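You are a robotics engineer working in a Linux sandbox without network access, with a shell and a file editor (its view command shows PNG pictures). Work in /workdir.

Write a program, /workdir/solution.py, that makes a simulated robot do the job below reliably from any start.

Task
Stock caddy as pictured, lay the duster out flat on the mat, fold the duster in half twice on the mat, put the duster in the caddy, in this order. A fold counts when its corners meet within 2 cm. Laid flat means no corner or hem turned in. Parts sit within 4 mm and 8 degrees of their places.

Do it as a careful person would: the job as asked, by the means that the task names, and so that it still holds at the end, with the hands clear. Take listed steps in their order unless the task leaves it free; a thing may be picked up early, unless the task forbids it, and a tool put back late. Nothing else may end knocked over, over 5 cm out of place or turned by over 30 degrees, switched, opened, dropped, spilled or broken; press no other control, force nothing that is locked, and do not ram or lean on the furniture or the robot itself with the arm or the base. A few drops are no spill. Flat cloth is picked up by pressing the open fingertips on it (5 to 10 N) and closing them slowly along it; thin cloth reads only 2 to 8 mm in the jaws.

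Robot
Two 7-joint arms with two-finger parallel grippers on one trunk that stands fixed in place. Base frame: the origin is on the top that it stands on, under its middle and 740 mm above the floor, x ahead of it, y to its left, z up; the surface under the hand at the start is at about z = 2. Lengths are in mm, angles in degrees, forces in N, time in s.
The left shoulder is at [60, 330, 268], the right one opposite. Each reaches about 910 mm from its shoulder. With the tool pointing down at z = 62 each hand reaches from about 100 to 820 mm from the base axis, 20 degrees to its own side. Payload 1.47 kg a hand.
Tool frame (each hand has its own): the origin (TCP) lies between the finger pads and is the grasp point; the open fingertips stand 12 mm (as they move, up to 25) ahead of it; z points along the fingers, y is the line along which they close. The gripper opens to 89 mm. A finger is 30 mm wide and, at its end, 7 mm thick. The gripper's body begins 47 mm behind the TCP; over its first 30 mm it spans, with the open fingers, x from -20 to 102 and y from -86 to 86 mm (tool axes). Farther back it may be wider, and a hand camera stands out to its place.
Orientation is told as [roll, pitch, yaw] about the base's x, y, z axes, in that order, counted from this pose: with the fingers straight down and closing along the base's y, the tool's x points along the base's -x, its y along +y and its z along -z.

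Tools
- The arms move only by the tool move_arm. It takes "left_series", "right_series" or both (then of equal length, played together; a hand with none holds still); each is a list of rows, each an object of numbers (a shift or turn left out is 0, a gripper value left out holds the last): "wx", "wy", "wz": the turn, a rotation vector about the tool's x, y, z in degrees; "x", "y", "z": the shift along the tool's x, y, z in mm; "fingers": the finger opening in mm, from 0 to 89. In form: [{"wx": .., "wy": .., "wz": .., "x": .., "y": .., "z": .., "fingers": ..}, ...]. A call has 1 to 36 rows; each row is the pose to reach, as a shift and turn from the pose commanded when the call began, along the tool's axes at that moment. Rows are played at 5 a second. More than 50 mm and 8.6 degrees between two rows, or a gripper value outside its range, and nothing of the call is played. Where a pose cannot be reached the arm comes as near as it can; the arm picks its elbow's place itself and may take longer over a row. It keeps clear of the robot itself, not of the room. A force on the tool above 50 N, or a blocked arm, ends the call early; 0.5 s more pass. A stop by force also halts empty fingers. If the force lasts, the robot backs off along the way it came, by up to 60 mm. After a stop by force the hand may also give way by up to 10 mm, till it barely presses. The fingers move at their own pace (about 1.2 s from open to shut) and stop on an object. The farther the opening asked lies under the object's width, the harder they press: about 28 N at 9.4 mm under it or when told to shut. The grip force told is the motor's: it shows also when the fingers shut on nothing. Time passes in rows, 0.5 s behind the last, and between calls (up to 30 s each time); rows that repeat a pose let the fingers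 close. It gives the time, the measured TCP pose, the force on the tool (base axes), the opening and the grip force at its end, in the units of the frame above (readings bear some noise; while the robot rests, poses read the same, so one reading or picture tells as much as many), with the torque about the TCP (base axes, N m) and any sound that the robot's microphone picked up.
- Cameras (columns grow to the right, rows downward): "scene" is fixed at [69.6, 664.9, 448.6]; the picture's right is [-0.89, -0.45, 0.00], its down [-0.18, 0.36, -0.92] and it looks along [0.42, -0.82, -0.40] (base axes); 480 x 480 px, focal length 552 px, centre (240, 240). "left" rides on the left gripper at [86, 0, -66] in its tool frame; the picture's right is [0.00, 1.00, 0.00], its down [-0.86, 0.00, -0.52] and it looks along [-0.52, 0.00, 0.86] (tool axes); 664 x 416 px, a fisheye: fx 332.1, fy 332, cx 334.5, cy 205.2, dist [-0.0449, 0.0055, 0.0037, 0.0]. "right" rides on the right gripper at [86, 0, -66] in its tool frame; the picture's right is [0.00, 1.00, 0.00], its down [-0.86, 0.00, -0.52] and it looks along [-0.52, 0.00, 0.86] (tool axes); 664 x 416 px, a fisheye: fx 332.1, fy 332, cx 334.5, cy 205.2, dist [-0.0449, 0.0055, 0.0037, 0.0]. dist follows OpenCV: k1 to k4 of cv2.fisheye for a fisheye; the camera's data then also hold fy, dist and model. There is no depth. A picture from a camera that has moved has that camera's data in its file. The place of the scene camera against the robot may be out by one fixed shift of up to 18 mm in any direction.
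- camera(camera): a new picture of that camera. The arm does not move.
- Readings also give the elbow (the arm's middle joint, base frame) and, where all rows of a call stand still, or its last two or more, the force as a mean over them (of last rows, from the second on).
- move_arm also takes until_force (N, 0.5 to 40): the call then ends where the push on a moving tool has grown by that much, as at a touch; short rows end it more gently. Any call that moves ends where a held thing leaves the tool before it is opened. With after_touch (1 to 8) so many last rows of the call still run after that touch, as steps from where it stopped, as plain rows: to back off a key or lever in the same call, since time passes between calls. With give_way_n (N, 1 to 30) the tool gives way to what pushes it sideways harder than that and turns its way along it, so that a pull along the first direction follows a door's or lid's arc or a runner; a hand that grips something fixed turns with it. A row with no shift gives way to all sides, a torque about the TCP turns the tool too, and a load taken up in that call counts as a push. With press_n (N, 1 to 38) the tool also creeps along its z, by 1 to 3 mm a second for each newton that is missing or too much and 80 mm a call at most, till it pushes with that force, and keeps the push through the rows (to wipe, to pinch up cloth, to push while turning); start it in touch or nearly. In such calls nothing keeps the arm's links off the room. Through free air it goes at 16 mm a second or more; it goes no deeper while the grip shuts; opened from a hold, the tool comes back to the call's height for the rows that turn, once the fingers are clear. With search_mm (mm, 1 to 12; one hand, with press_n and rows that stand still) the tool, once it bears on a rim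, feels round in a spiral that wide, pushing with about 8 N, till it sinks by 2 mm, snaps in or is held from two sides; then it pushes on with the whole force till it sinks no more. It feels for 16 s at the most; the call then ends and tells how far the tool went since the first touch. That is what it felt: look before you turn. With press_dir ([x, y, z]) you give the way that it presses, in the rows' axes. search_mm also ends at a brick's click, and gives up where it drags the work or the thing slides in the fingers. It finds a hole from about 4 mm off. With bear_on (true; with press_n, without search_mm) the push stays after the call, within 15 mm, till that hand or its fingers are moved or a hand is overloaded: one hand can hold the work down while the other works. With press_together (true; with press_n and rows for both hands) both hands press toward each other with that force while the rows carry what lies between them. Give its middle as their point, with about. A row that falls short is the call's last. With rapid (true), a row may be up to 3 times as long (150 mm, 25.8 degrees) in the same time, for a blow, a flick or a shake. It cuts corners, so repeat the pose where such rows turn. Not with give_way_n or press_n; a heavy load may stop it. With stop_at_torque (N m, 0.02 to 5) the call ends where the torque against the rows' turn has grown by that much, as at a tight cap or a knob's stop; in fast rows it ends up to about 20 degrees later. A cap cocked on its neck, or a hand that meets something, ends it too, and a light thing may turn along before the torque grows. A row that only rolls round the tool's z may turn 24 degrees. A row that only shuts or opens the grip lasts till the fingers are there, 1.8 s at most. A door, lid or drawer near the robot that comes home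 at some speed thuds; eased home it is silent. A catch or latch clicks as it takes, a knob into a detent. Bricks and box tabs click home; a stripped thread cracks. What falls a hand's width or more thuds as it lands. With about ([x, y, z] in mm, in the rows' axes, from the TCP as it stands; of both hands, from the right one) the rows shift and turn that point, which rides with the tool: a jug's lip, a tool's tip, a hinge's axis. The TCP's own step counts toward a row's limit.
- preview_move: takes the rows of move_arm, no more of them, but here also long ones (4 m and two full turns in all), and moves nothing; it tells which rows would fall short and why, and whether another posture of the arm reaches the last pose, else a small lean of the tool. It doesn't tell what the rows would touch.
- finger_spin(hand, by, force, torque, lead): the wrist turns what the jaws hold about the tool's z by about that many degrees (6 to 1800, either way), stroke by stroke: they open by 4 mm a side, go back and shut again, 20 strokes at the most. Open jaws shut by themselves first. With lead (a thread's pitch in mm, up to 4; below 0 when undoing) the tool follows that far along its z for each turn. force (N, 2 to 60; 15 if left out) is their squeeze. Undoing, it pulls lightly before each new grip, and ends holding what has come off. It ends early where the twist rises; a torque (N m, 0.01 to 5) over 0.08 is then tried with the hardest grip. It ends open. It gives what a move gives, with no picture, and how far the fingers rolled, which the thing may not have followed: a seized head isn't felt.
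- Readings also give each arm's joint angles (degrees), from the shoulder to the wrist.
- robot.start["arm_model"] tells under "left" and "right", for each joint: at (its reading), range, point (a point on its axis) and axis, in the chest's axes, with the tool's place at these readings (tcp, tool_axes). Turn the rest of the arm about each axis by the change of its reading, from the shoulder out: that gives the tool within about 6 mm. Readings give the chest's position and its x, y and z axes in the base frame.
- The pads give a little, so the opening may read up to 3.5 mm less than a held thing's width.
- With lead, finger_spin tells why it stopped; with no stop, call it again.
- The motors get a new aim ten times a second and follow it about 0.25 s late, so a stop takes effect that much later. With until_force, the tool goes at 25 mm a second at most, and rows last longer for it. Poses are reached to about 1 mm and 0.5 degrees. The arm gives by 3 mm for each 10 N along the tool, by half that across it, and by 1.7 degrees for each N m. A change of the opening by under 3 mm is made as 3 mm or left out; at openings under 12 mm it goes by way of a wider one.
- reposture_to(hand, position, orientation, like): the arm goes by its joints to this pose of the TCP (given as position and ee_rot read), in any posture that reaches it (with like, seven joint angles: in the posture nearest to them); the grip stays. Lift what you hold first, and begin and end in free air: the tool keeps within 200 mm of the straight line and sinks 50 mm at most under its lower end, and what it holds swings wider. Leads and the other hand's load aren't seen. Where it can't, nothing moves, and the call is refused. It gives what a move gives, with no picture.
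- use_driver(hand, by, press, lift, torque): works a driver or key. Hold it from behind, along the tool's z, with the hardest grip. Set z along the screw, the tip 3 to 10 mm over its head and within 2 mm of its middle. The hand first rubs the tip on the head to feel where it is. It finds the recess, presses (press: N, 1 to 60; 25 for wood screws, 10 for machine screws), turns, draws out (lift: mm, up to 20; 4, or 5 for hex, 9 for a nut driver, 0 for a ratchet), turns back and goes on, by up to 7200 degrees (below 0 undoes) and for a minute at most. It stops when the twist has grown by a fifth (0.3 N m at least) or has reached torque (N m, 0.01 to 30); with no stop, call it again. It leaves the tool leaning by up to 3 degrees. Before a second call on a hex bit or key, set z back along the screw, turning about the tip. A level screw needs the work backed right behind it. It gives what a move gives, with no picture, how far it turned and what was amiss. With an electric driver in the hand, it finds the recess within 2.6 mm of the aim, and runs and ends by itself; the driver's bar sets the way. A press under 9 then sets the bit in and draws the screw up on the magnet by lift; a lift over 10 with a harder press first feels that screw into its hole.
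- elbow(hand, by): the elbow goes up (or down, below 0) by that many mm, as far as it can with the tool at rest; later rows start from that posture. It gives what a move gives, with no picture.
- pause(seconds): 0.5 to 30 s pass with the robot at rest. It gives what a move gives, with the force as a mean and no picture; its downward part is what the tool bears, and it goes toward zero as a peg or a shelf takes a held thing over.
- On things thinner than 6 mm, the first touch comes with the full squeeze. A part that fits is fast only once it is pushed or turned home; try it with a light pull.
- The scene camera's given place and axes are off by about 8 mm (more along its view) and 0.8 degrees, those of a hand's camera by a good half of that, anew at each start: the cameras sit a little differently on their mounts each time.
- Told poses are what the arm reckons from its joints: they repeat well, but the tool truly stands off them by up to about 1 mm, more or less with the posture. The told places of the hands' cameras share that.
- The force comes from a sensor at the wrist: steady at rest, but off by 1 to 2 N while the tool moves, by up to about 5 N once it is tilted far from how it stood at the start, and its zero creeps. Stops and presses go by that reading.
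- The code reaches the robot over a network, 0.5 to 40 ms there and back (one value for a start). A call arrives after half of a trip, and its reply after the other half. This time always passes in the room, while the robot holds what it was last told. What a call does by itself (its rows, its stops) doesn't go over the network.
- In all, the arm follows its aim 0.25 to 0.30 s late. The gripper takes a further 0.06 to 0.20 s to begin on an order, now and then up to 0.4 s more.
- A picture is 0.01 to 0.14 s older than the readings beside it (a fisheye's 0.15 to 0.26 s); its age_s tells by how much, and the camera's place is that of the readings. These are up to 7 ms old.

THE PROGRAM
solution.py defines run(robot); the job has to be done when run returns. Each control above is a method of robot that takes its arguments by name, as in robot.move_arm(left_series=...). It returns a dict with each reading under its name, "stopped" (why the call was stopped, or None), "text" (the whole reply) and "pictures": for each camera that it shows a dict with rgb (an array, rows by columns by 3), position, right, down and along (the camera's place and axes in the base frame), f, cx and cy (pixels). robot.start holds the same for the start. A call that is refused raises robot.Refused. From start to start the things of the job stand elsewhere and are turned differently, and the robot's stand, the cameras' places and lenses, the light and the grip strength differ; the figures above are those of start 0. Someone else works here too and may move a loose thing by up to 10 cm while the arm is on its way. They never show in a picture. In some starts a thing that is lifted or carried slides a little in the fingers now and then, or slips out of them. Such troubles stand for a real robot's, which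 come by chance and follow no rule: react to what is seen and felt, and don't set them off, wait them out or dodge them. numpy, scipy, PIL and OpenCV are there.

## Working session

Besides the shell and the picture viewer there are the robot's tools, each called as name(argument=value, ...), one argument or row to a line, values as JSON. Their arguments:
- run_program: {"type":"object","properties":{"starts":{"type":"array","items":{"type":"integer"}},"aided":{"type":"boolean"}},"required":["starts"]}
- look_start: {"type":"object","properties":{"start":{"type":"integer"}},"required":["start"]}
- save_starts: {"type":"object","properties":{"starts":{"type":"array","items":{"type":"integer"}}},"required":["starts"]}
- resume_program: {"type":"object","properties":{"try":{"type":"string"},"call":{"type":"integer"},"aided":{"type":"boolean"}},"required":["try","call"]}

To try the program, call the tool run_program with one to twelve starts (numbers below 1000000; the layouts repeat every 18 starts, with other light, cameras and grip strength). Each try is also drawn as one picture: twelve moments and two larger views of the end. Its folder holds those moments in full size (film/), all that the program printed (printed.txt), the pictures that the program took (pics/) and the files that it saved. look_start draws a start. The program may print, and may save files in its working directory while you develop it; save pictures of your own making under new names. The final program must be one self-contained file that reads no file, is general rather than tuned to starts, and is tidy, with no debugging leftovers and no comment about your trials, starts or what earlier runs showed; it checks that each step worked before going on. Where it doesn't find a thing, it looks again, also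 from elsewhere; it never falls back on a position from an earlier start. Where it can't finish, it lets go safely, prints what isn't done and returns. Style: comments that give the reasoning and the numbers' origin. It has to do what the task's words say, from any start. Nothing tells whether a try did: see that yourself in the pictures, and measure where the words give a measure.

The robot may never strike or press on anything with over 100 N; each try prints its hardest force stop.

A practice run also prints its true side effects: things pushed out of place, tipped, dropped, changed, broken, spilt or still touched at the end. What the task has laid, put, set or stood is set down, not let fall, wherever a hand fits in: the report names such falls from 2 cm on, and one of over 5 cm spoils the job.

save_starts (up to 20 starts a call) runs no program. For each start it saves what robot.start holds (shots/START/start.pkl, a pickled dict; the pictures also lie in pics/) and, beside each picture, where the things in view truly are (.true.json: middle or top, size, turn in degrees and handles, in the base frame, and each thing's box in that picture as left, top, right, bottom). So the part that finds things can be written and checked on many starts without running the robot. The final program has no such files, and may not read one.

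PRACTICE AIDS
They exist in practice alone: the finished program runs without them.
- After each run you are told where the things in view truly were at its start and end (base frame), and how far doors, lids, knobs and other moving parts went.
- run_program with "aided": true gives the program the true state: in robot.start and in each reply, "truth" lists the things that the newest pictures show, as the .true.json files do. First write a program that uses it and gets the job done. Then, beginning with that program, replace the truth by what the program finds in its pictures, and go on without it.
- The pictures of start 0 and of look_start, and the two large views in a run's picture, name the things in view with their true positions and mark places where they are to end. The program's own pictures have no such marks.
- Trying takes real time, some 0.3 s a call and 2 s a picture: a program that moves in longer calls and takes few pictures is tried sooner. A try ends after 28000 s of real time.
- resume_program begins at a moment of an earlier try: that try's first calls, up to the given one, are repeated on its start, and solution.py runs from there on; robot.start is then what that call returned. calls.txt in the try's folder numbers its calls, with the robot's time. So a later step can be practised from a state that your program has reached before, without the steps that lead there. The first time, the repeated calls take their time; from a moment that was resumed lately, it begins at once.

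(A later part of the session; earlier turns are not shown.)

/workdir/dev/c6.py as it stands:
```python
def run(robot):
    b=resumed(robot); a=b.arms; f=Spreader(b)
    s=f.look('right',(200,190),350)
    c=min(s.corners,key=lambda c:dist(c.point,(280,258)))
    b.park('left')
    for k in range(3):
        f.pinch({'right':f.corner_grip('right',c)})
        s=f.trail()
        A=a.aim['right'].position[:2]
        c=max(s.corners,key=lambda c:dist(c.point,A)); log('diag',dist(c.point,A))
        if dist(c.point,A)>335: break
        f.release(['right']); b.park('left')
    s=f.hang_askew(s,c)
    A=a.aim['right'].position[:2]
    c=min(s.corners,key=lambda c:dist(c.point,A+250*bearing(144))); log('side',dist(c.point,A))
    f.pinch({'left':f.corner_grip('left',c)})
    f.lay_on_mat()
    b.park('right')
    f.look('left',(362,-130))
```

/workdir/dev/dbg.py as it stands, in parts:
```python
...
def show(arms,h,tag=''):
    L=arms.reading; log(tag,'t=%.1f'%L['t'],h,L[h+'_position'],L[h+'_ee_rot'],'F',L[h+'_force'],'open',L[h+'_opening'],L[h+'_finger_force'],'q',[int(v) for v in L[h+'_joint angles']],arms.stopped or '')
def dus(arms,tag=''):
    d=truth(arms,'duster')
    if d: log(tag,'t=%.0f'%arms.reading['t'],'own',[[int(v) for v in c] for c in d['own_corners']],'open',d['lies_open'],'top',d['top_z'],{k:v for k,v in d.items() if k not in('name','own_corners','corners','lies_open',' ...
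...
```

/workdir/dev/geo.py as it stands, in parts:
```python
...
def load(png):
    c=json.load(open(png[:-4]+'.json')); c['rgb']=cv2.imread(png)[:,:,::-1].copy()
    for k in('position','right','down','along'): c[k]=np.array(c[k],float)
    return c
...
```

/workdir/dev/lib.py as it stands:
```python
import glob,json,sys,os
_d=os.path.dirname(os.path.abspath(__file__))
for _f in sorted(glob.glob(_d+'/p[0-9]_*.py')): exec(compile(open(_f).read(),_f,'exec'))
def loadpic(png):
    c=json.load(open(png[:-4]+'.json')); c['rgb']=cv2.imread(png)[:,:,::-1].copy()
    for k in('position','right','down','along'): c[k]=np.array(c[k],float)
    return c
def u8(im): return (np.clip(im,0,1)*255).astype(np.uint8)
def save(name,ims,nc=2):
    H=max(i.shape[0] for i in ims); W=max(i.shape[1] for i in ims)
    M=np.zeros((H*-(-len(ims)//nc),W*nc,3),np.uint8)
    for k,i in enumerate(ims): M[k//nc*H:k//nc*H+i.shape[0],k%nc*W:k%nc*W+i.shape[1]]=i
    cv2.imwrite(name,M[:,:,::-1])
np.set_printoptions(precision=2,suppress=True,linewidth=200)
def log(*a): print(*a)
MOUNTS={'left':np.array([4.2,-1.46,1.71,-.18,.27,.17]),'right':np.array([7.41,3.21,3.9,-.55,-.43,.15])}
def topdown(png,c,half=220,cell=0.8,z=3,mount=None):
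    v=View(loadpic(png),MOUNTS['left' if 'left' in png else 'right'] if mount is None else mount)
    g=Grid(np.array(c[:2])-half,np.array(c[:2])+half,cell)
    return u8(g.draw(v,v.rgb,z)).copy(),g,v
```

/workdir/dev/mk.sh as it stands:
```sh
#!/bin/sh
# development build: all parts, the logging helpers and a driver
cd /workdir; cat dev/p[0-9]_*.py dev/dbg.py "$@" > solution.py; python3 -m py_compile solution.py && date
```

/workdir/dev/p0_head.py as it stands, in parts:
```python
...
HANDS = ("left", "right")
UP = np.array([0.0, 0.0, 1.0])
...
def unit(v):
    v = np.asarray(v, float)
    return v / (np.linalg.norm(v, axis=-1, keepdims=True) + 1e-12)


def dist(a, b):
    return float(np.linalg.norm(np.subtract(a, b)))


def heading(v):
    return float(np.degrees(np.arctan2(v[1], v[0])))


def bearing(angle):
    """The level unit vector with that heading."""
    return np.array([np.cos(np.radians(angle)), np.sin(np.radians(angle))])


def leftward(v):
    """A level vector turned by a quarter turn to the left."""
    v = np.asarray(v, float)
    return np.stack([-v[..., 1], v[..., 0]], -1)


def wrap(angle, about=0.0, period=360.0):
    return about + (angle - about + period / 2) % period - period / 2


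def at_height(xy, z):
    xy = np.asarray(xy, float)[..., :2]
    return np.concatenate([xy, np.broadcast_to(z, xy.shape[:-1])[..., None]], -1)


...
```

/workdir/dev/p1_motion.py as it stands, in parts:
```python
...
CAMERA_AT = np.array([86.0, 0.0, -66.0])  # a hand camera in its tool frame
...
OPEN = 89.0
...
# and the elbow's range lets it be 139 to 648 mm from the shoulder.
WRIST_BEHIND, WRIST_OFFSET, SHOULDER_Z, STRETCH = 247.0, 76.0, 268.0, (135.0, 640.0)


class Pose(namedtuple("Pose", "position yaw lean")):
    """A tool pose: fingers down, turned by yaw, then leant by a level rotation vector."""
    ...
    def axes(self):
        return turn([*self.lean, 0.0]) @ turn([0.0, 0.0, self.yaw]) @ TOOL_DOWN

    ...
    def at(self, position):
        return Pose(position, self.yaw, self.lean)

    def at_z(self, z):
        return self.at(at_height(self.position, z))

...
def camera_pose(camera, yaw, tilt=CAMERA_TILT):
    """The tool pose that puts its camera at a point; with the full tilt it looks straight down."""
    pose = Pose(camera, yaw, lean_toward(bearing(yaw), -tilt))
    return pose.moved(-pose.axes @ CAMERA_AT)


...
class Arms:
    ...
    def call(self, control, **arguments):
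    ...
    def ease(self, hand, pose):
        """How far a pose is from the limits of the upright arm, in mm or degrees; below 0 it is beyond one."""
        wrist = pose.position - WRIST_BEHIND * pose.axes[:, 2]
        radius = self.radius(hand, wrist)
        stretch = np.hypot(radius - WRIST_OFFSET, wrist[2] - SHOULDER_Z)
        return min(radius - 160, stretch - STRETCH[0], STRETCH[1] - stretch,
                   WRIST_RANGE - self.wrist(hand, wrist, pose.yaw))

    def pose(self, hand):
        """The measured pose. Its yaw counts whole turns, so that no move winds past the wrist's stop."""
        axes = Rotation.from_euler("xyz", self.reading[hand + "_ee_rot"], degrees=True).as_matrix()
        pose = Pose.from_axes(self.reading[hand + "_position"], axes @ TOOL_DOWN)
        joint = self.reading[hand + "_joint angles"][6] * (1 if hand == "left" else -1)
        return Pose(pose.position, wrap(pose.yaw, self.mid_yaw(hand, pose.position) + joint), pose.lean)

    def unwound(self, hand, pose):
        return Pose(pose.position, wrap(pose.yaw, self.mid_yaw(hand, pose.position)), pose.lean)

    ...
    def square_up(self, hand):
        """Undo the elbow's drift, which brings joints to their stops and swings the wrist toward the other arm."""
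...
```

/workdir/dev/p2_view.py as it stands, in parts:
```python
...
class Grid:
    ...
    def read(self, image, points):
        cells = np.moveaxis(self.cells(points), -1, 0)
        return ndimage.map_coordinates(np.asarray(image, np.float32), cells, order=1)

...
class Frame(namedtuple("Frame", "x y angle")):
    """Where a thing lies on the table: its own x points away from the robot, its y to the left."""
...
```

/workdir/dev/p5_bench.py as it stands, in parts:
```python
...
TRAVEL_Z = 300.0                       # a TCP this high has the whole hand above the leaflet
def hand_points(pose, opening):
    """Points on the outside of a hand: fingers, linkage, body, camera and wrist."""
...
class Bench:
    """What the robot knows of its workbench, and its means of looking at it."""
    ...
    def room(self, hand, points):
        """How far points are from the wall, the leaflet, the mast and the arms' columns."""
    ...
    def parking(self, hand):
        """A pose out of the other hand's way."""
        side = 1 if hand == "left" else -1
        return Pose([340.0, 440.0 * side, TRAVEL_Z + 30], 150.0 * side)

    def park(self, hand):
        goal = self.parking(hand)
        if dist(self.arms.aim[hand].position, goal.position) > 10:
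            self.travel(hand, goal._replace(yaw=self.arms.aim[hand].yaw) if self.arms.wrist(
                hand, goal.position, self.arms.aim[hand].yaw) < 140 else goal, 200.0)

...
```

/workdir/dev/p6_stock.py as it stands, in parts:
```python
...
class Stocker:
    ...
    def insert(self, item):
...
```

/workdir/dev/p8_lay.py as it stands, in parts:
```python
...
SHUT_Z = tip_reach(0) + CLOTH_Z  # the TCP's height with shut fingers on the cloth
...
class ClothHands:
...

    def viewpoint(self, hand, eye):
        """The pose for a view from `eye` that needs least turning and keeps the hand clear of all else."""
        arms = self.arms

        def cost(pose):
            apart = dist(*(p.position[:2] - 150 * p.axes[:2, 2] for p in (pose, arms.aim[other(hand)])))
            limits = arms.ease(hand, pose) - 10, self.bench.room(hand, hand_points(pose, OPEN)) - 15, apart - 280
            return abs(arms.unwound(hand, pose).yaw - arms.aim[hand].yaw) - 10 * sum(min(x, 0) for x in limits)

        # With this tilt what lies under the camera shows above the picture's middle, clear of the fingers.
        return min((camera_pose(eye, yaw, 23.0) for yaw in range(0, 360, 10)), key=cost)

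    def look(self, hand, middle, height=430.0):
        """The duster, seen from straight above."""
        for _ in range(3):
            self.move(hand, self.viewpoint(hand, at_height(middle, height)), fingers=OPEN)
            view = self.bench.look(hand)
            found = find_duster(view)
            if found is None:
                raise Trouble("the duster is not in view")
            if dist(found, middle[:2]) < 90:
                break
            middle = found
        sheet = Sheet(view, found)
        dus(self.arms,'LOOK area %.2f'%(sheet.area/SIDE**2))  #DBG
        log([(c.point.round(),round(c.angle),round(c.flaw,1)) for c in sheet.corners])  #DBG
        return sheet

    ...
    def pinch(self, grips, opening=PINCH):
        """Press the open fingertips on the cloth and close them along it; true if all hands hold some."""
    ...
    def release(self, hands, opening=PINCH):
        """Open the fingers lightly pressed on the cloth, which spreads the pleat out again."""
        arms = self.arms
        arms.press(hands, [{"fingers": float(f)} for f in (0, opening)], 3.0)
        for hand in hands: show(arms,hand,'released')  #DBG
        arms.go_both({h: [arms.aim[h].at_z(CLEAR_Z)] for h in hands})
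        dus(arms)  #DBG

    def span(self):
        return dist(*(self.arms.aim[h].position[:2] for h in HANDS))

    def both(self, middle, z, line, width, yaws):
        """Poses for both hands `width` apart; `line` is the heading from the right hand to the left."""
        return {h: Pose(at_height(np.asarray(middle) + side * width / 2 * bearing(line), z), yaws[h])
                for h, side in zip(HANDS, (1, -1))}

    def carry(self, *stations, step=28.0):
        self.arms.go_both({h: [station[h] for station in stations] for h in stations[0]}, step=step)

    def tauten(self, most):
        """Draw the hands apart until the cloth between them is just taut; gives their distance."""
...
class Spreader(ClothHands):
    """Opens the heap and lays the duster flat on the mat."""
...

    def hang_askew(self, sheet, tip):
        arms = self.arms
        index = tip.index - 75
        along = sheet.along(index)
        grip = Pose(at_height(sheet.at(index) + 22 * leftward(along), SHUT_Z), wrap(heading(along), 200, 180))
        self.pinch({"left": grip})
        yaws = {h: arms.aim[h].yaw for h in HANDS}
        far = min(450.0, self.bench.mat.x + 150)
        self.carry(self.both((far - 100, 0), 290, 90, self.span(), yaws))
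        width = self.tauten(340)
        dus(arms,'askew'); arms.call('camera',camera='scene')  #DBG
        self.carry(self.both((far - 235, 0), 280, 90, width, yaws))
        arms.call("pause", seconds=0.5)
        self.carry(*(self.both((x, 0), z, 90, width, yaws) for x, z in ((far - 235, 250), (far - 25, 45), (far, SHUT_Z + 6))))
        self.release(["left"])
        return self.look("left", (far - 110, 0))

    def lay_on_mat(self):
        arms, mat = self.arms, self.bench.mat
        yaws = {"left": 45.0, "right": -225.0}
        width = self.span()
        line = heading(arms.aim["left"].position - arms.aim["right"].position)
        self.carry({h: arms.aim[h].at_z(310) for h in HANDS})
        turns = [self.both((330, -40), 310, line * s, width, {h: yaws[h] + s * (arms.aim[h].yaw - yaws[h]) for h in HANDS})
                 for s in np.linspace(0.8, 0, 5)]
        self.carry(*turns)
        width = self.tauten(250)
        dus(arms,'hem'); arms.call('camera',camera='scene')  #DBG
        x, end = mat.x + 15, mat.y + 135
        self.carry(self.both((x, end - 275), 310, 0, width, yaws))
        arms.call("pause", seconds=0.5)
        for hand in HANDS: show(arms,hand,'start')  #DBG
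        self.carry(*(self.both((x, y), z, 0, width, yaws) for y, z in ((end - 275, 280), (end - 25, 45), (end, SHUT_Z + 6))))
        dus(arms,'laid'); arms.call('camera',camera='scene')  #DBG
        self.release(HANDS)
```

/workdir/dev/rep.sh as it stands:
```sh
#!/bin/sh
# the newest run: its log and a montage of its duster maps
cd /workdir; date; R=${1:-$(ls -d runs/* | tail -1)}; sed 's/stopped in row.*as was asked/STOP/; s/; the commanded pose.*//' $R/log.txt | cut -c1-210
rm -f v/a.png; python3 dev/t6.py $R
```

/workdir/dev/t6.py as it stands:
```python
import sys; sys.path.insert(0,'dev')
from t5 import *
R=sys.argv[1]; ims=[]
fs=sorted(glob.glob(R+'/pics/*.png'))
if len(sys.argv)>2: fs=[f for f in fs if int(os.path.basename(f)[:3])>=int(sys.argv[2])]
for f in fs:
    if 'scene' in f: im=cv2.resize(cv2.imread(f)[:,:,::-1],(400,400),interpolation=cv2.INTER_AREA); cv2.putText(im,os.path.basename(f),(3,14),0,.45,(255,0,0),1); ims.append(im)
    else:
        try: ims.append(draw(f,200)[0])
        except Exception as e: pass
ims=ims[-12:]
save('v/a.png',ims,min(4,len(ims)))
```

```bash
cd /workdir; dev/rep.sh
```

```text
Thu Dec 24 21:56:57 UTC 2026sed: can't read runs/017_start0/log.txt: No such file or directory
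Traceback (most recent call last):
  File "/workdir/dev/t6.py", line 12, in <module>
    save('v/a.png',ims,min(4,len(ims)))
    ~~~~^^^^^^^^^^^^^^^^^^^^^^^^^^^^^^^
  File "/workdir/dev/lib.py", line 10, in save
    H=max(i.shape[0] for i in ims); W=max(i.shape[1] for i in ims)
ValueError: max() iterable argument is empty
```

```bash
cd /workdir; python3 -c "
import cv2
im=cv2.imread('runs/017_start0/film.png'); cv2.imwrite('v/a.png',im[600:])"; grep left runs/008_start0/log.txt | tail -2 | cut -c1-200;  grep 'left \[' runs/008_start0/log.txt | tail -2 | cut -c1-200
```

```text
[ 171] shut t=113.4 left [624.2, 175.4, 72.6] [0.0, 0.2, -120.0] F [0.1, 0.2, 0.2] open 24.4 27.2 q [-9, 36, 29, 98, -22, 51, 89] 
[ 181] stood t=120.1 left [396.6, -42.9, 74.1] [0.0, 0.2, -120.0] F [-0.3, 0.6, 0.5] open 24.4 27.9 q [9, 24, 39, 119, -22, 43, 123] stopped in row 5 (left hand): the force on the tool changed by as m
[ 171] shut t=113.4 left [624.2, 175.4, 72.6] [0.0, 0.2, -120.0] F [0.1, 0.2, 0.2] open 24.4 27.2 q [-9, 36, 29, 98, -22, 51, 89] 
[ 181] stood t=120.1 left [396.6, -42.9, 74.1] [0.0, 0.2, -120.0] F [-0.3, 0.6, 0.5] open 24.4 27.9 q [9, 24, 39, 119, -22, 43, 123] stopped in row 5 (left hand): the force on the tool changed by as m
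```

View /workdir/v/a.png

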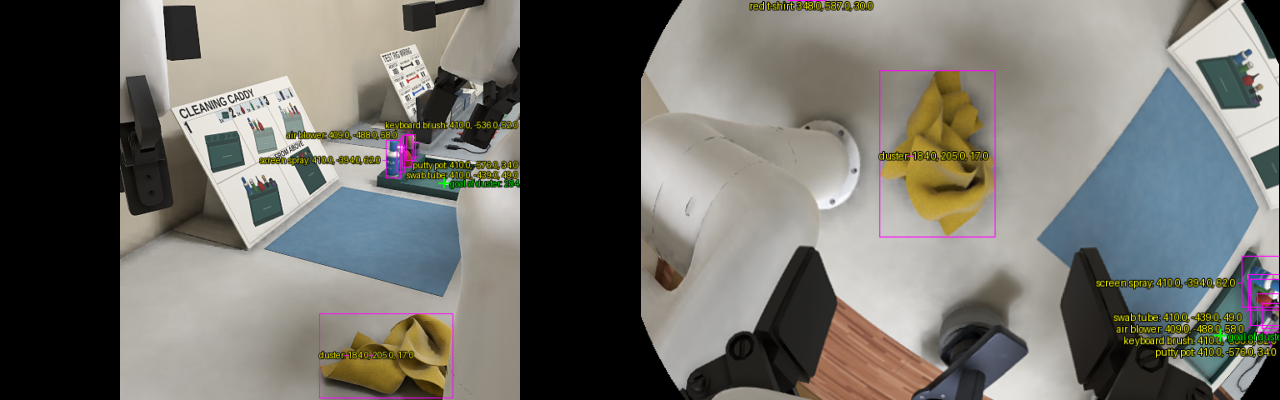

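```bash
cd /workdir; python3 - <<'E'
s=open('dev/p1_motion.py').read()
s=s.replace('''    def pose(self, hand):''','''    def spheres(self, hand, pose):
        """Middles and radii of spheres round the upright arm; the joints' housings stand out sideways."""
        shoulder = at_height(self.base[hand], SHOULDER_Z)
        flange = pose.position - WRIST_BEHIND * pose.axes[:, 2]
        outward = at_height(unit((flange - shoulder)[:2]), 0.0)
        wrist = flange - WRIST_OFFSET * unit(outward - pose.axes[:, 2] * (outward @ pose.axes[:, 2]))
        stretch, line = dist(wrist, shoulder), unit(wrist - shoulder)
        along = np.clip((stretch ** 2 + UPPER_ARM ** 2 - FOREARM ** 2) / (2 * stretch), -UPPER_ARM, UPPER_ARM)
        elbow = shoulder + along * line + np.sqrt(UPPER_ARM ** 2 - along ** 2) * np.cross(line, np.cross(UP, outward))
        middles = [*np.linspace(shoulder, shoulder - UP * 200, 3), *np.linspace(shoulder, elbow, 4)[1:],
                   *np.linspace(elbow, wrist, 5)[1:], *np.linspace(flange, pose.position, 4),
                   pose.position + pose.axes @ CAMERA_AT]
        return np.array(middles), np.array([125, 65, 65, 100, 100, 110, 70, 70, 70, 90, 55, 55, 55, 30, 35])

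    def gap(self, **poses):
        """The room between the arms, with the hands at these poses or else where they are."""
        (a, ra), (b, rb) = (self.spheres(h, poses.get(h, self.aim[h])) for h in HANDS)
        return float((np.linalg.norm(a[:, None] - b, axis=2) - ra[:, None] - rb).min())

    def pose(self, hand):''')
s=s.replace('''WRIST_BEHIND, WRIST_OFFSET, SHOULDER_Z, STRETCH = 247.0, 76.0, 268.0, (135.0, 640.0)
''','''WRIST_BEHIND, WRIST_OFFSET, STRETCH = 247.0, 76.0, (135.0, 640.0)
SHOULDER_Z, UPPER_ARM, FOREARM = 268.0, 298.0, 351.0
''')
open('dev/p1_motion.py','w').write(s)
s=open('dev/p8_lay.py').read()
i=s.index('    def viewpoint('); j=s.index('    def look(')
s=s[:i]+'''    def margin(self, hand, pose, opening=OPEN):
        """How far a pose is from the arm's limits, the furniture and the other arm."""
        return min(self.arms.ease(hand, pose), self.bench.room(hand, hand_points(pose, opening)),
                   self.arms.gap(**{hand: pose}))

    def viewpoint(self, hand, eye):
        """The pose for a view from `eye`, or from near it, that is clear of all else and needs least turning."""
        options = []
        for aside in ((0, 0, 0), (70, 0, 0), (70, -70, 0), (70, 70, 0), (140, 0, 0), (140, -100, 0)):
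            for yaw in range(0, 360, 15):
                # With this tilt what lies under the camera shows above the picture's middle, clear of the fingers.
                tilt = 23.0 + np.degrees(bearing(yaw) @ aside[:2] / eye[2])
                pose = self.arms.unwound(hand, camera_pose(eye + aside, yaw, tilt))
                options.append((abs(pose.yaw - self.arms.aim[hand].yaw) + 3 * np.linalg.norm(aside)
                                + 30 * max(20 - self.margin(hand, pose), 0), pose))
        return min(options, key=lambda option: option[0])[1]

'''+s[j:]
open('dev/p8_lay.py','w').write(s)
s=open('dev/p5_bench.py').read()
s=s.replace("Pose([340.0, 440.0 * side, TRAVEL_Z + 30], 150.0 * side)","Pose([360.0, 480.0 * side, TRAVEL_Z + 30], 150.0 * side)")
open('dev/p5_bench.py','w').write(s)
s=open('dev/c6.py').read()
s=s.replace("    s=f.look('right'","    b.park('left'); a.square_up('left')\n    s=f.look('right'")
open('dev/c6.py','w').write(s)
E
cat > dev/t7.py <<'E'
import sys; sys.path.insert(0,'dev')
from lib import *
import pickle
class R: start=pickle.load(open('shots/0/start.pkl','rb'))
b=Bench(R); a=b.arms; b.mat=Frame(347,-150,0); f=Spreader(b)
print(a.spheres('left',a.aim['left'])[0].round(),R.start['left_elbow'])
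a.aim['left']=b.parking('left'); a.aim['right']=Pose([410,-576,120],-270)
for c in ((184,205),(98,125),(248,19),(201,198)):
    p=f.viewpoint('right',at_height(c,350)); print(c,p,f.margin('right',p))
for p in ((280,258),(162,186),(242,178),(346,208)):
    g=Pose([*(np.array(p)-20),28],-330+0); g=a.unwound('right',g); print(p,g.yaw,a.ease('right',g),a.gap(right=g),b.room('right',hand_points(g,26)))
for mx,my in((347,-150),(347,-250),(297,-250),(247,-200)):
  b.mat=Frame(mx,my,0)
  for y,z in((my-140,310),(my+135,28),(my+235,150),(my-90,28)):
    P=f.both((mx+15,y),z,0,232,{'left':45,'right':-225})
    print(mx,my,y,z,'gap',round(a.gap(**P)),[round(a.ease(h,P[h])) for h in HANDS],[round(b.room(h,hand_points(P[h],26))) for h in HANDS])
E
python3 dev/t7.py
```

```text
[[ 60. 330. 268.]
 [ 60. 330. 168.]
 [ 60. 330.  68.]
 [ 48. 334. 366.]
 [ 36. 339. 465.]
 [ 24. 343. 563.]
 [104. 314. 547.]
 [185. 284. 531.]
 [266. 254. 515.]
 [347. 224. 499.]
 [418. 198. 499.]
 [418. 198. 417.]
 [418. 198. 334.]
 [418. 198. 252.]
 [332. 198. 318.]] [33.0, 369.1, 562.1]
(184, 205) Pose(position=array([170.19, 153.44, 255.64]), yaw=-105.00000000000006, lean=array([22.22, -5.95])) 30.43603027263248
(98, 125) Pose(position=array([149.56, 111.19, 255.64]), yaw=-15.0, lean=array([ 5.95, 22.22])) 42.58900696077032
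(248, 19) Pose(position=array([221.31,  65.22, 255.64]), yaw=-240.0, lean=array([-19.92, -11.5 ])) 28.285543680921876
(201, 198) Pose(position=array([174.31, 151.78, 255.64]), yaw=-119.99999999999997, lean=array([ 19.92, -11.5 ])) 21.828933934209786
(280, 258) 30.0 25.602187551441773 24.5466538116668 51.00859621267563
(162, 186) 30.00000000000003 35.61262317697867 3.4911442004763273 17.750179858671743
(242, 178) 30.0 26.635525655083256 56.38316352904664 71.25985470641362
(346, 208) 30.00000000000003 17.818888914522745 97.21128662490071 132.73420799428598
347 -150 -290 310 gap 40 [-91, 30] [161, 21]
347 -150 -15 28 gap 35 [70, 61] [34, 94]
347 -150 85 150 gap 7 [60, 54] [89, 108]
347 -150 -240 28 gap 40 [9, -4] [34, 43]
347 -250 -390 310 gap 40 [-170, 35] [161, 36]
347 -250 -115 28 gap 40 [77, 71] [34, 129]
347 -250 -15 150 gap 28 [70, 61] [89, 94]
347 -250 -340 28 gap 40 [-74, -25] [34, 19]
297 -250 -390 310 gap 40 [-148, -11] [161, -5]
297 -250 -115 28 gap 40 [80, 44] [34, 91]
297 -250 -15 150 gap 38 [73, 53] [89, 45]
297 -250 -340 28 gap 40 [-48, -74] [34, -30]
247 -200 -340 310 gap 40 [-86, -73] [131, -74]
247 -200 -65 28 gap 40 [81, 48] [34, 22]
247 -200 35 150 gap 39 [73, 43] [89, -3]
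247 -200 -290 28 gap 40 [19, -115] [34, -65]
```

```bash
cd /workdir; python3 - <<'E'
s=open('dev/p8_lay.py').read()
i=s.index('    def hang_askew(')
s=s[:i]+'''    def hang_askew(self, sheet, tip):
        arms = self.arms
        index = tip.index + 75
        along = sheet.along(index)
        grip = Pose(at_height(sheet.at(index) + 22 * leftward(along), SHUT_Z), wrap(heading(along), 200, 180))
        self.pinch({"left": grip})
        yaws = {h: arms.aim[h].yaw for h in HANDS}
        far = min(480.0, self.bench.mat.x + 175)
        self.carry(self.both((far - 100, 0), 290, 90, self.span(), yaws))
        width = self.tauten(340)
        dus(arms,'askew'); arms.call('camera',camera='scene')  #DBG
        self.carry(self.both((far, 0), 280, 90, width, yaws))
        arms.call("pause", seconds=0.5)
        self.carry(*(self.both((x, 0), z, 90, width, yaws) for x, z in ((far, 250), (far - 210, 45), (far - 235, SHUT_Z + 6))))
        self.release(["left"])
        return self.look("left", (far - 110, 0))

    def lay_on_mat(self):
        arms, mat = self.arms, self.bench.mat
        yaws = {"left": 45.0, "right": -45.0}
        width = self.span()
        self.carry({h: arms.aim[h].at_z(250) for h in HANDS}, self.both((350, mat.y + 20), 315, 90, width, yaws))
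        width = self.tauten(250)
        dus(arms,'hem'); arms.call('camera',camera='scene')  #DBG
        y, end = mat.y + 20, mat.x + 130
        self.carry(self.both((end - 275, y), 315, 90, width, yaws))
        arms.call("pause", seconds=0.5)
        for hand in HANDS: show(arms,hand,'start')  #DBG
        self.carry(*(self.both((x, y), z, 90, width, yaws) for x, z in ((end - 275, 280), (end - 25, 45), (end, SHUT_Z + 6))))
        dus(arms,'laid'); arms.call('camera',camera='scene')  #DBG
        self.release(HANDS)


'''
open('dev/p8_lay.py','w').write(s)
s=open('dev/c6.py').read()
s=s.replace("bearing(144)","bearing(36)")
open('dev/c6.py','w').write(s)
E
dev/mk.sh dev/c6.py
```

```text
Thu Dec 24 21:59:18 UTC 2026
```

resume_program(
  try="008_start0",
  call=134,
  aided=true,
)

```text
start 0: the program crashed; ended at 242 s after 2 calls; force stops 0; side effects: none; picture: runs/018_start0/film.png
truly, at the start (base frame, mm): screen spray middle [449.0, 274.0, 58.0], turned 85.0 degrees; swab tube middle [626.0, 182.0, 45.0], turned -84.0 degrees; air blower middle [498.0, 130.0, 54.0], turned -149.0 degrees; keyboard brush middle [426.0, 58.0, 48.0], turned -137.0 degrees; putty pot middle [402.0, 115.0, 30.0], turned 148.0 degrees; duster middle [184.0, 205.0, 17.0], its own corners [[280.0, 258.0, 1.0], [250.0, 203.0, 29.0], [96.0, 129.0, 1.0], [108.0, 250.0, 17.0]], 25% lying open; mat top [347.0, -150.0, 2.0], turned -90.0 degrees; caddy top [288.0, -475.0, 4.0], turned -90.0 degrees; leaflet middle [643.0, -158.0, 133.0], turned -89.0 degrees
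truly, at the end (base frame, mm): screen spray middle [410.0, -394.0, 62.0], turned 60.0 degrees; swab tube middle [410.0, -439.0, 49.0], turned -114.0 degrees; air blower middle [409.0, -488.0, 58.0], turned -157.0 degrees; keyboard brush middle [410.0, -536.0, 52.0], turned -167.0 degrees; putty pot middle [410.0, -576.0, 34.0], turned 118.0 degrees; duster middle [184.0, 205.0, 17.0], its own corners [[280.0, 258.0, 1.0], [250.0, 203.0, 29.0], [96.0, 129.0, 1.0], [108.0, 250.0, 17.0]], 25% lying open; mat top [347.0, -150.0, 2.0], turned -90.0 degrees; caddy top [284.0, -483.0, 4.0], turned -90.0 degrees; red t-shirt middle [348.0, 587.0, 30.0], its own corners (two of the hem, then the upper outer ends) [[313.0, 598.0, 2.0], [323.0, 656.0, 2.0], [304.0, 619.0, 23.0], [383.0, 587.0, 2.0]], the middle of its top edge [381.0, 651.0, 2.0], 21% lying open
Traceback (most recent call last):
  File "solution.py", line 1313, in run
    s=f.look('right',(200,190),350)
  File "solution.py", line 1129, in look
    self.move(hand, self.viewpoint(hand, at_height(middle, height)), fingers=OPEN)
    ~~~~~~~~~^^^^^^^^^^^^^^^^^^^^^^^^^^^^^^^^^^^^^^^^^^^^^^^^^^^^^^^^^^^^^^^^^^^^^
  File "solution.py", line 1107, in move
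    self.bench.travel(hand, goal, self.bench.transit_height(hand, goal, least), **options)
    ~~~~~~~~~~~~~~~~~^^^^^^^^^^^^^^^^^^^^^^^^^^^^^^^^^^^^^^^^^^^^^^^^^^^^^^^^^^^^^^^^^^^^^
  File "solution.py", line 764, in travel
    self.arms.go(hand, *way, **options)
    ~~~~~~~~~~~~^^^^^^^^^^^^^^^^^^^^^^^
  File "solution.py", line 246, in go
    self.go_both({hand: poses}, **options)
    ~~~~~~~~~~~~^^^^^^^^^^^^^^^^^^^^^^^^^^
  File "solution.py", line 250, in go_both
    raise Trouble(f"{' and '.join(paths)} hand did not arrive: {self.stopped or 'out of reach'}")
<run_path>.Trouble: right hand did not arrive: stopped in row 25 (left hand): the arm was blocked (arm near the other arm); the commanded pose is now the measured one
```

```bash
cd /workdir; dev/rep.sh
```

```text
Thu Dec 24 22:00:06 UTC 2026sed: can't read runs/018_start0/log.txt: No such file or directory
Traceback (most recent call last):
  File "/workdir/dev/t6.py", line 12, in <module>
    save('v/a.png',ims,min(4,len(ims)))
    ~~~~^^^^^^^^^^^^^^^^^^^^^^^^^^^^^^^
  File "/workdir/dev/lib.py", line 10, in save
    H=max(i.shape[0] for i in ims); W=max(i.shape[1] for i in ims)
ValueError: max() iterable argument is empty
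```

```bash
cd /workdir; ls dev runs | head -80; wc -l dev/p*.py dev/dbg.py; cat dev/c6.py; cat dev/rep.sh dev/mk.sh
```

```text
dev:
base0.py
c1.py
c2.py
c3.py
c4.py
c5.py
c6.py
dbg.py
e1.py
e2.py
e3.py
e4.py
e5.py
e6.py
geo.py
lib.py
mk.sh
mont.py
p0_head.py
p1_motion.py
p2_view.py
p3_fix.py
p4_items.py
p5_bench.py
p6_stock.py
p7_sheet.py
p8_lay.py
rep.sh
t1.py
t2.py
t3.py
t4.py
t5.py
t6.py
t7.py

runs:
002_start1
003_start0
004_start0
005_start0
005_start1
005_start9
006_start0
006_start1
006_start12
006_start2
006_start3
006_start4
006_start8
006_start9
007_start0
008_start0
008_start4
009_start0
010_start0
011_start0
012_start0
013_start0
014_start0
015_start0
016_start0
017_start0
018_start0
   58 dev/p0_head.py
  231 dev/p1_motion.py
  159 dev/p2_view.py
  132 dev/p3_fix.py
  121 dev/p4_items.py
  101 dev/p5_bench.py
  190 dev/p6_stock.py
   92 dev/p7_sheet.py
  158 dev/p8_lay.py
   67 dev/dbg.py
 1309 total
def run(robot):
    b=resumed(robot); a=b.arms; f=Spreader(b)
    b.park('left'); a.square_up('left')
    s=f.look('right',(200,190),350)
    c=min(s.corners,key=lambda c:dist(c.point,(280,258)))
    b.park('left')
    for k in range(3):
        f.pinch({'right':f.corner_grip('right',c)})
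        s=f.trail()
        A=a.aim['right'].position[:2]
        c=max(s.corners,key=lambda c:dist(c.point,A)); log('diag',dist(c.point,A))
        if dist(c.point,A)>335: break
        f.release(['right']); b.park('left')
    s=f.hang_askew(s,c)
    A=a.aim['right'].position[:2]
    c=min(s.corners,key=lambda c:dist(c.point,A+250*bearing(36))); log('side',dist(c.point,A))
    f.pinch({'left':f.corner_grip('left',c)})
    f.lay_on_mat()
    b.park('right')
    f.look('left',(362,-130))
#!/bin/sh
# the newest run: its log and a montage of its duster maps
cd /workdir; date; R=${1:-$(ls -d runs/* | tail -1)}; sed 's/stopped in row.*as was asked/STOP/; s/; the commanded pose.*//' $R/log.txt | cut -c1-210
rm -f v/a.png; python3 dev/t6.py $R
#!/bin/sh
# development build: all parts, the logging helpers and a driver
cd /workdir; cat dev/p[0-9]_*.py dev/dbg.py "$@" > solution.py; python3 -m py_compile solution.py && date
```

```bash
cd /workdir; cat dev/p0_head.py dev/p1_motion.py
```

```text
"""Stock the cleaning caddy, lay the duster flat, fold it twice and put it in the caddy.

Lengths are in mm, angles in degrees, forces in N, all in the base frame.
"""
from collections import namedtuple

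import cv2
import numpy as np
from scipy import ndimage
from scipy.optimize import least_squares, minimize
from scipy.spatial.transform import Rotation

HANDS = ("left", "right")
UP = np.array([0.0, 0.0, 1.0])


class Trouble(Exception):
    """A step that did not work out."""


def unit(v):
    v = np.asarray(v, float)
    return v / (np.linalg.norm(v, axis=-1, keepdims=True) + 1e-12)


def dist(a, b):
    return float(np.linalg.norm(np.subtract(a, b)))


def heading(v):
    return float(np.degrees(np.arctan2(v[1], v[0])))


def bearing(angle):
    """The level unit vector with that heading."""
    return np.array([np.cos(np.radians(angle)), np.sin(np.radians(angle))])


def leftward(v):
    """A level vector turned by a quarter turn to the left."""
    v = np.asarray(v, float)
    return np.stack([-v[..., 1], v[..., 0]], -1)


def wrap(angle, about=0.0, period=360.0):
    return about + (angle - about + period / 2) % period - period / 2


def at_height(xy, z):
    xy = np.asarray(xy, float)[..., :2]
    return np.concatenate([xy, np.broadcast_to(z, xy.shape[:-1])[..., None]], -1)


def turn(vector):
    """The rotation matrix of a rotation vector in degrees."""
    return Rotation.from_rotvec(np.asarray(vector, float), degrees=True).as_matrix()


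# ---------------------------------------------------------------------------------------------
# Poses and motion
# ---------------------------------------------------------------------------------------------

TOOL_DOWN = np.diag([-1.0, 1.0, -1.0])    # the tool's axes at roll = pitch = yaw = 0
CAMERA_AT = np.array([86.0, 0.0, -66.0])  # a hand camera in its tool frame
CAMERA_TILT = 31.0                        # it looks this far across the tool's z
ROW_TURN = 8.0                            # a row may turn 8.6 degrees
WRIST_RANGE = 165.0                       # the last joint ends at 175 degrees
OPEN = 89.0
# From the arm model: the sixth joint lies 247 mm behind the TCP and 76 mm aside, toward the base,
# and the elbow's range lets it be 139 to 648 mm from the shoulder.
WRIST_BEHIND, WRIST_OFFSET, STRETCH = 247.0, 76.0, (135.0, 640.0)
SHOULDER_Z, UPPER_ARM, FOREARM = 268.0, 298.0, 351.0


class Pose(namedtuple("Pose", "position yaw lean")):
    """A tool pose: fingers down, turned by yaw, then leant by a level rotation vector."""

    def __new__(cls, position, yaw, lean=(0.0, 0.0)):
        return super().__new__(cls, np.array(position, float), float(yaw), np.array(lean, float))

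    @property
    def axes(self):
        return turn([*self.lean, 0.0]) @ turn([0.0, 0.0, self.yaw]) @ TOOL_DOWN

    @classmethod
    def from_axes(cls, position, axes):
        pivot = np.cross(-UP, axes[:, 2])
        angle = np.degrees(np.arctan2(np.linalg.norm(pivot), -axes[2, 2]))
        lean = angle * unit(pivot)
        return cls(position, heading(-(turn(-lean) @ axes)[:, 0]), lean[:2])

    def moved(self, shift):
        return Pose(self.position + shift, self.yaw, self.lean)

    def at(self, position):
        return Pose(position, self.yaw, self.lean)

    def at_z(self, z):
        return self.at(at_height(self.position, z))

    def toward(self, other, share):
        return Pose(*(a + share * (b - a) for a, b in zip(self, other)))


def lean_toward(direction, angle):
    """The lean that makes the fingers point that far toward a level direction."""
    return -angle * leftward(unit(np.asarray(direction)[:2]))


def camera_pose(camera, yaw, tilt=CAMERA_TILT):
    """The tool pose that puts its camera at a point; with the full tilt it looks straight down."""
    pose = Pose(camera, yaw, lean_toward(bearing(yaw), -tilt))
    return pose.moved(-pose.axes @ CAMERA_AT)


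def tip_reach(opening):
    """How far the fingertips stand ahead of the TCP: 12 when open, 25 when shut, along an arc."""
    return float(np.interp(opening, [0, 20, 40, 60, 75, 89], [25.0, 24.5, 23.0, 20.0, 16.5, 12.0]))


class Arms:
    """Both arms, driven by absolute poses; keeps the newest readings."""

    def __init__(self, robot):
        self.robot = robot
        self.reading = dict(robot.start)
        self.stopped = None
        self.base = {h: np.array(robot.start["arm_model"][h]["point"][0][:2]) for h in HANDS}
        self.aim = {h: self.pose(h) for h in HANDS}  # the pose last commanded, which rows count from

    def call(self, control, **arguments):
        try:
            reply = getattr(self.robot, control)(**arguments)
        except self.robot.Refused as why:
            raise Trouble(f"{control} was refused: {why}") from None
        self.reading.update(reply)
        self.stopped = reply["stopped"]
        return reply

    def opening(self, hand):
        return self.reading[hand + "_opening"]

    def force(self, hand):
        return np.array(self.reading[hand + "_force"])

    def radius(self, hand, point):
        return dist(point[:2], self.base[hand])

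    def mid_yaw(self, hand, point):
        """The yaw that has the last joint in mid-range: the camera faces away from the arm's base."""
        return heading(point[:2] - self.base[hand]) + (180.0 if hand == "left" else -180.0)

    def wrist(self, hand, point, yaw):
        """About how far from its middle the last joint stands at such a pose."""
        return abs(wrap(yaw - self.mid_yaw(hand, np.asarray(point))))

    def ease(self, hand, pose):
        """How far a pose is from the limits of the upright arm, in mm or degrees; below 0 it is beyond one."""
        wrist = pose.position - WRIST_BEHIND * pose.axes[:, 2]
        radius = self.radius(hand, wrist)
        stretch = np.hypot(radius - WRIST_OFFSET, wrist[2] - SHOULDER_Z)
        return min(radius - 160, stretch - STRETCH[0], STRETCH[1] - stretch,
                   WRIST_RANGE - self.wrist(hand, wrist, pose.yaw))

    def spheres(self, hand, pose):
        """Middles and radii of spheres round the upright arm; the joints' housings stand out sideways."""
        shoulder = at_height(self.base[hand], SHOULDER_Z)
        flange = pose.position - WRIST_BEHIND * pose.axes[:, 2]
        outward = at_height(unit((flange - shoulder)[:2]), 0.0)
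        wrist = flange - WRIST_OFFSET * unit(outward - pose.axes[:, 2] * (outward @ pose.axes[:, 2]))
        stretch, line = dist(wrist, shoulder), unit(wrist - shoulder)
        along = np.clip((stretch ** 2 + UPPER_ARM ** 2 - FOREARM ** 2) / (2 * stretch), -UPPER_ARM, UPPER_ARM)
        elbow = shoulder + along * line + np.sqrt(UPPER_ARM ** 2 - along ** 2) * np.cross(line, np.cross(UP, outward))
        middles = [*np.linspace(shoulder, shoulder - UP * 200, 3), *np.linspace(shoulder, elbow, 4)[1:],
                   *np.linspace(elbow, wrist, 5)[1:], *np.linspace(flange, pose.position, 4),
                   pose.position + pose.axes @ CAMERA_AT]
        return np.array(middles), np.array([125, 65, 65, 100, 100, 110, 70, 70, 70, 90, 55, 55, 55, 30, 35])

    def gap(self, **poses):
        """The room between the arms, with the hands at these poses or else where they are."""
        (a, ra), (b, rb) = (self.spheres(h, poses.get(h, self.aim[h])) for h in HANDS)
        return float((np.linalg.norm(a[:, None] - b, axis=2) - ra[:, None] - rb).min())

    def pose(self, hand):
        """The measured pose. Its yaw counts whole turns, so that no move winds past the wrist's stop."""
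        axes = Rotation.from_euler("xyz", self.reading[hand + "_ee_rot"], degrees=True).as_matrix()
        pose = Pose.from_axes(self.reading[hand + "_position"], axes @ TOOL_DOWN)
        joint = self.reading[hand + "_joint angles"][6] * (1 if hand == "left" else -1)
        return Pose(pose.position, wrap(pose.yaw, self.mid_yaw(hand, pose.position) + joint), pose.lean)

    def unwound(self, hand, pose):
        return Pose(pose.position, wrap(pose.yaw, self.mid_yaw(hand, pose.position)), pose.lean)

    def rows(self, hand, poses, fingers=None):
        now = self.aim[hand]
        back = now.axes.T
        rows = []
        for pose in poses:
            shift = back @ (pose.position - now.position)
            twist = Rotation.from_matrix(back @ pose.axes).as_rotvec(degrees=True)
            row = dict(zip(("x", "y", "z", "wx", "wy", "wz"), map(float, (*shift, *twist))))
            rows.append(row if fingers is None else dict(row, fingers=float(fingers)))
        return rows

    def follow(self, paths, step=45.0, fingers=None, **options):
        """Move through way poses, {hand: [pose, ...]}, `step` mm a row; two hands keep in step."""
        tracks = {h: [self.aim[h]] for h in paths}
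        for goals in zip(*paths.values()):
            legs = {h: (tracks[h][-1], self.unwound(h, goal)) for h, goal in zip(paths, goals)}
            count = int(np.ceil(max(max(
                dist(a.position, b.position) / step,
                np.hypot(b.yaw - a.yaw, dist(a.lean, b.lean) * 1.1) / ROW_TURN, 0.01)
                for a, b in legs.values())))
            for h, (a, b) in legs.items():
                tracks[h] += [a.toward(b, k / count) for k in range(1, count + 1)]
        tracks = {h: track[1:] for h, track in tracks.items()}
        while True:
            # A call has 36 rows at most, and its turn must stay under half a revolution.
            count = min(36, *(len(track) for track in tracks.values()))
            while any(abs(track[count - 1].yaw - track[0].yaw) > 150 for track in tracks.values()):
                count -= 1
            series = {h + "_series": self.rows(h, track[:count], fingers) for h, track in tracks.items()}
            self.call("move_arm", **series, **options)
            ends = {h: track[count - 1] for h, track in tracks.items()}
            tracks = {h: track[count:] for h, track in tracks.items()}
            self.track_aims(ends)
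            if self.stopped or any(self.missed(h, end) for h, end in ends.items()):
                return False
            if not any(tracks.values()):
                return True

    def track_aims(self, goals):
        """The arm ends up to 1 mm beside its aim, at random; so trust the goal, unless it gave up on it."""
        for hand, goal in goals.items():
            now = self.pose(hand)
            goal = Pose(goal.position, wrap(goal.yaw, now.yaw), goal.lean)
            off = self.stopped or dist(now.position, goal.position) > 4 or self.missed(hand, goal)
            self.aim[hand] = goal.toward(now, 1.0 if off else 0.2)

    def missed(self, hand, goal):
        now = self.pose(hand)
        twist = np.degrees(Rotation.from_matrix(now.axes.T @ goal.axes).magnitude())
        return dist(now.position, goal.position) > 8 or twist > 4

    def go(self, hand, *poses, **options):
        self.go_both({hand: poses}, **options)

    def go_both(self, paths, **options):
        if not self.follow(paths, **options):
            raise Trouble(f"{' and '.join(paths)} hand did not arrive: {self.stopped or 'out of reach'}")

    def can_reach(self, hand, *poses):
        """Ask the robot whether the way through these poses is open to the arm."""
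        track = [self.aim[hand]]
        for pose in poses:
            a, b = track[-1], self.unwound(hand, pose)
            count = int(abs(b.yaw - a.yaw) // 60) + 1
            track += [a.toward(b, k / count) for k in range(1, count + 1)]
        reply = self.robot.preview_move(**{hand + "_series": self.rows(hand, track[1:])})
        return "fall short" not in reply["text"]

    def square_up(self, hand):
        """Undo the elbow's drift, which brings joints to their stops and swings the wrist toward the other arm."""
        joints, pose = self.reading[hand + "_joint angles"], self.aim[hand]
        if abs(joints[2]) > 35 or abs(joints[4]) > 25:
            side = 1 if hand == "left" else -1
            upright = [-side * heading(pose.position[:2] - self.base[hand]), 0.0, 0.0, joints[3], 0.0, joints[5],
                       side * (pose.yaw - self.mid_yaw(hand, pose.position))]
            angles = Rotation.from_matrix(pose.axes @ TOOL_DOWN).as_euler("xyz", degrees=True)
            t=self.reading['t']  #DBG
            try:
                self.call("reposture_to", hand=hand, position=pose.position.tolist(), orientation=angles.tolist(),
                          like=[float(angle) for angle in upright])
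            except Trouble as why:
                log(why)  #DBG
                return
            show(self,hand,'squared from %s in %.1f'%(np.round(joints),self.reading['t']-t))  #DBG
            self.track_aims({hand: pose})

    def set_fingers(self, hands, opening, **options):
        self.call("move_arm", **{h + "_series": [{"fingers": float(opening)}] for h in hands}, **options)

    def press(self, hands, rows, force, **options):
        """Play rows while the tools press along their z; they end where the pressing took them."""
        reply = self.call("move_arm", **{h + "_series": rows for h in hands}, press_n=force, **options)
        self.aim.update({h: self.pose(h) for h in hands})
        return reply
```

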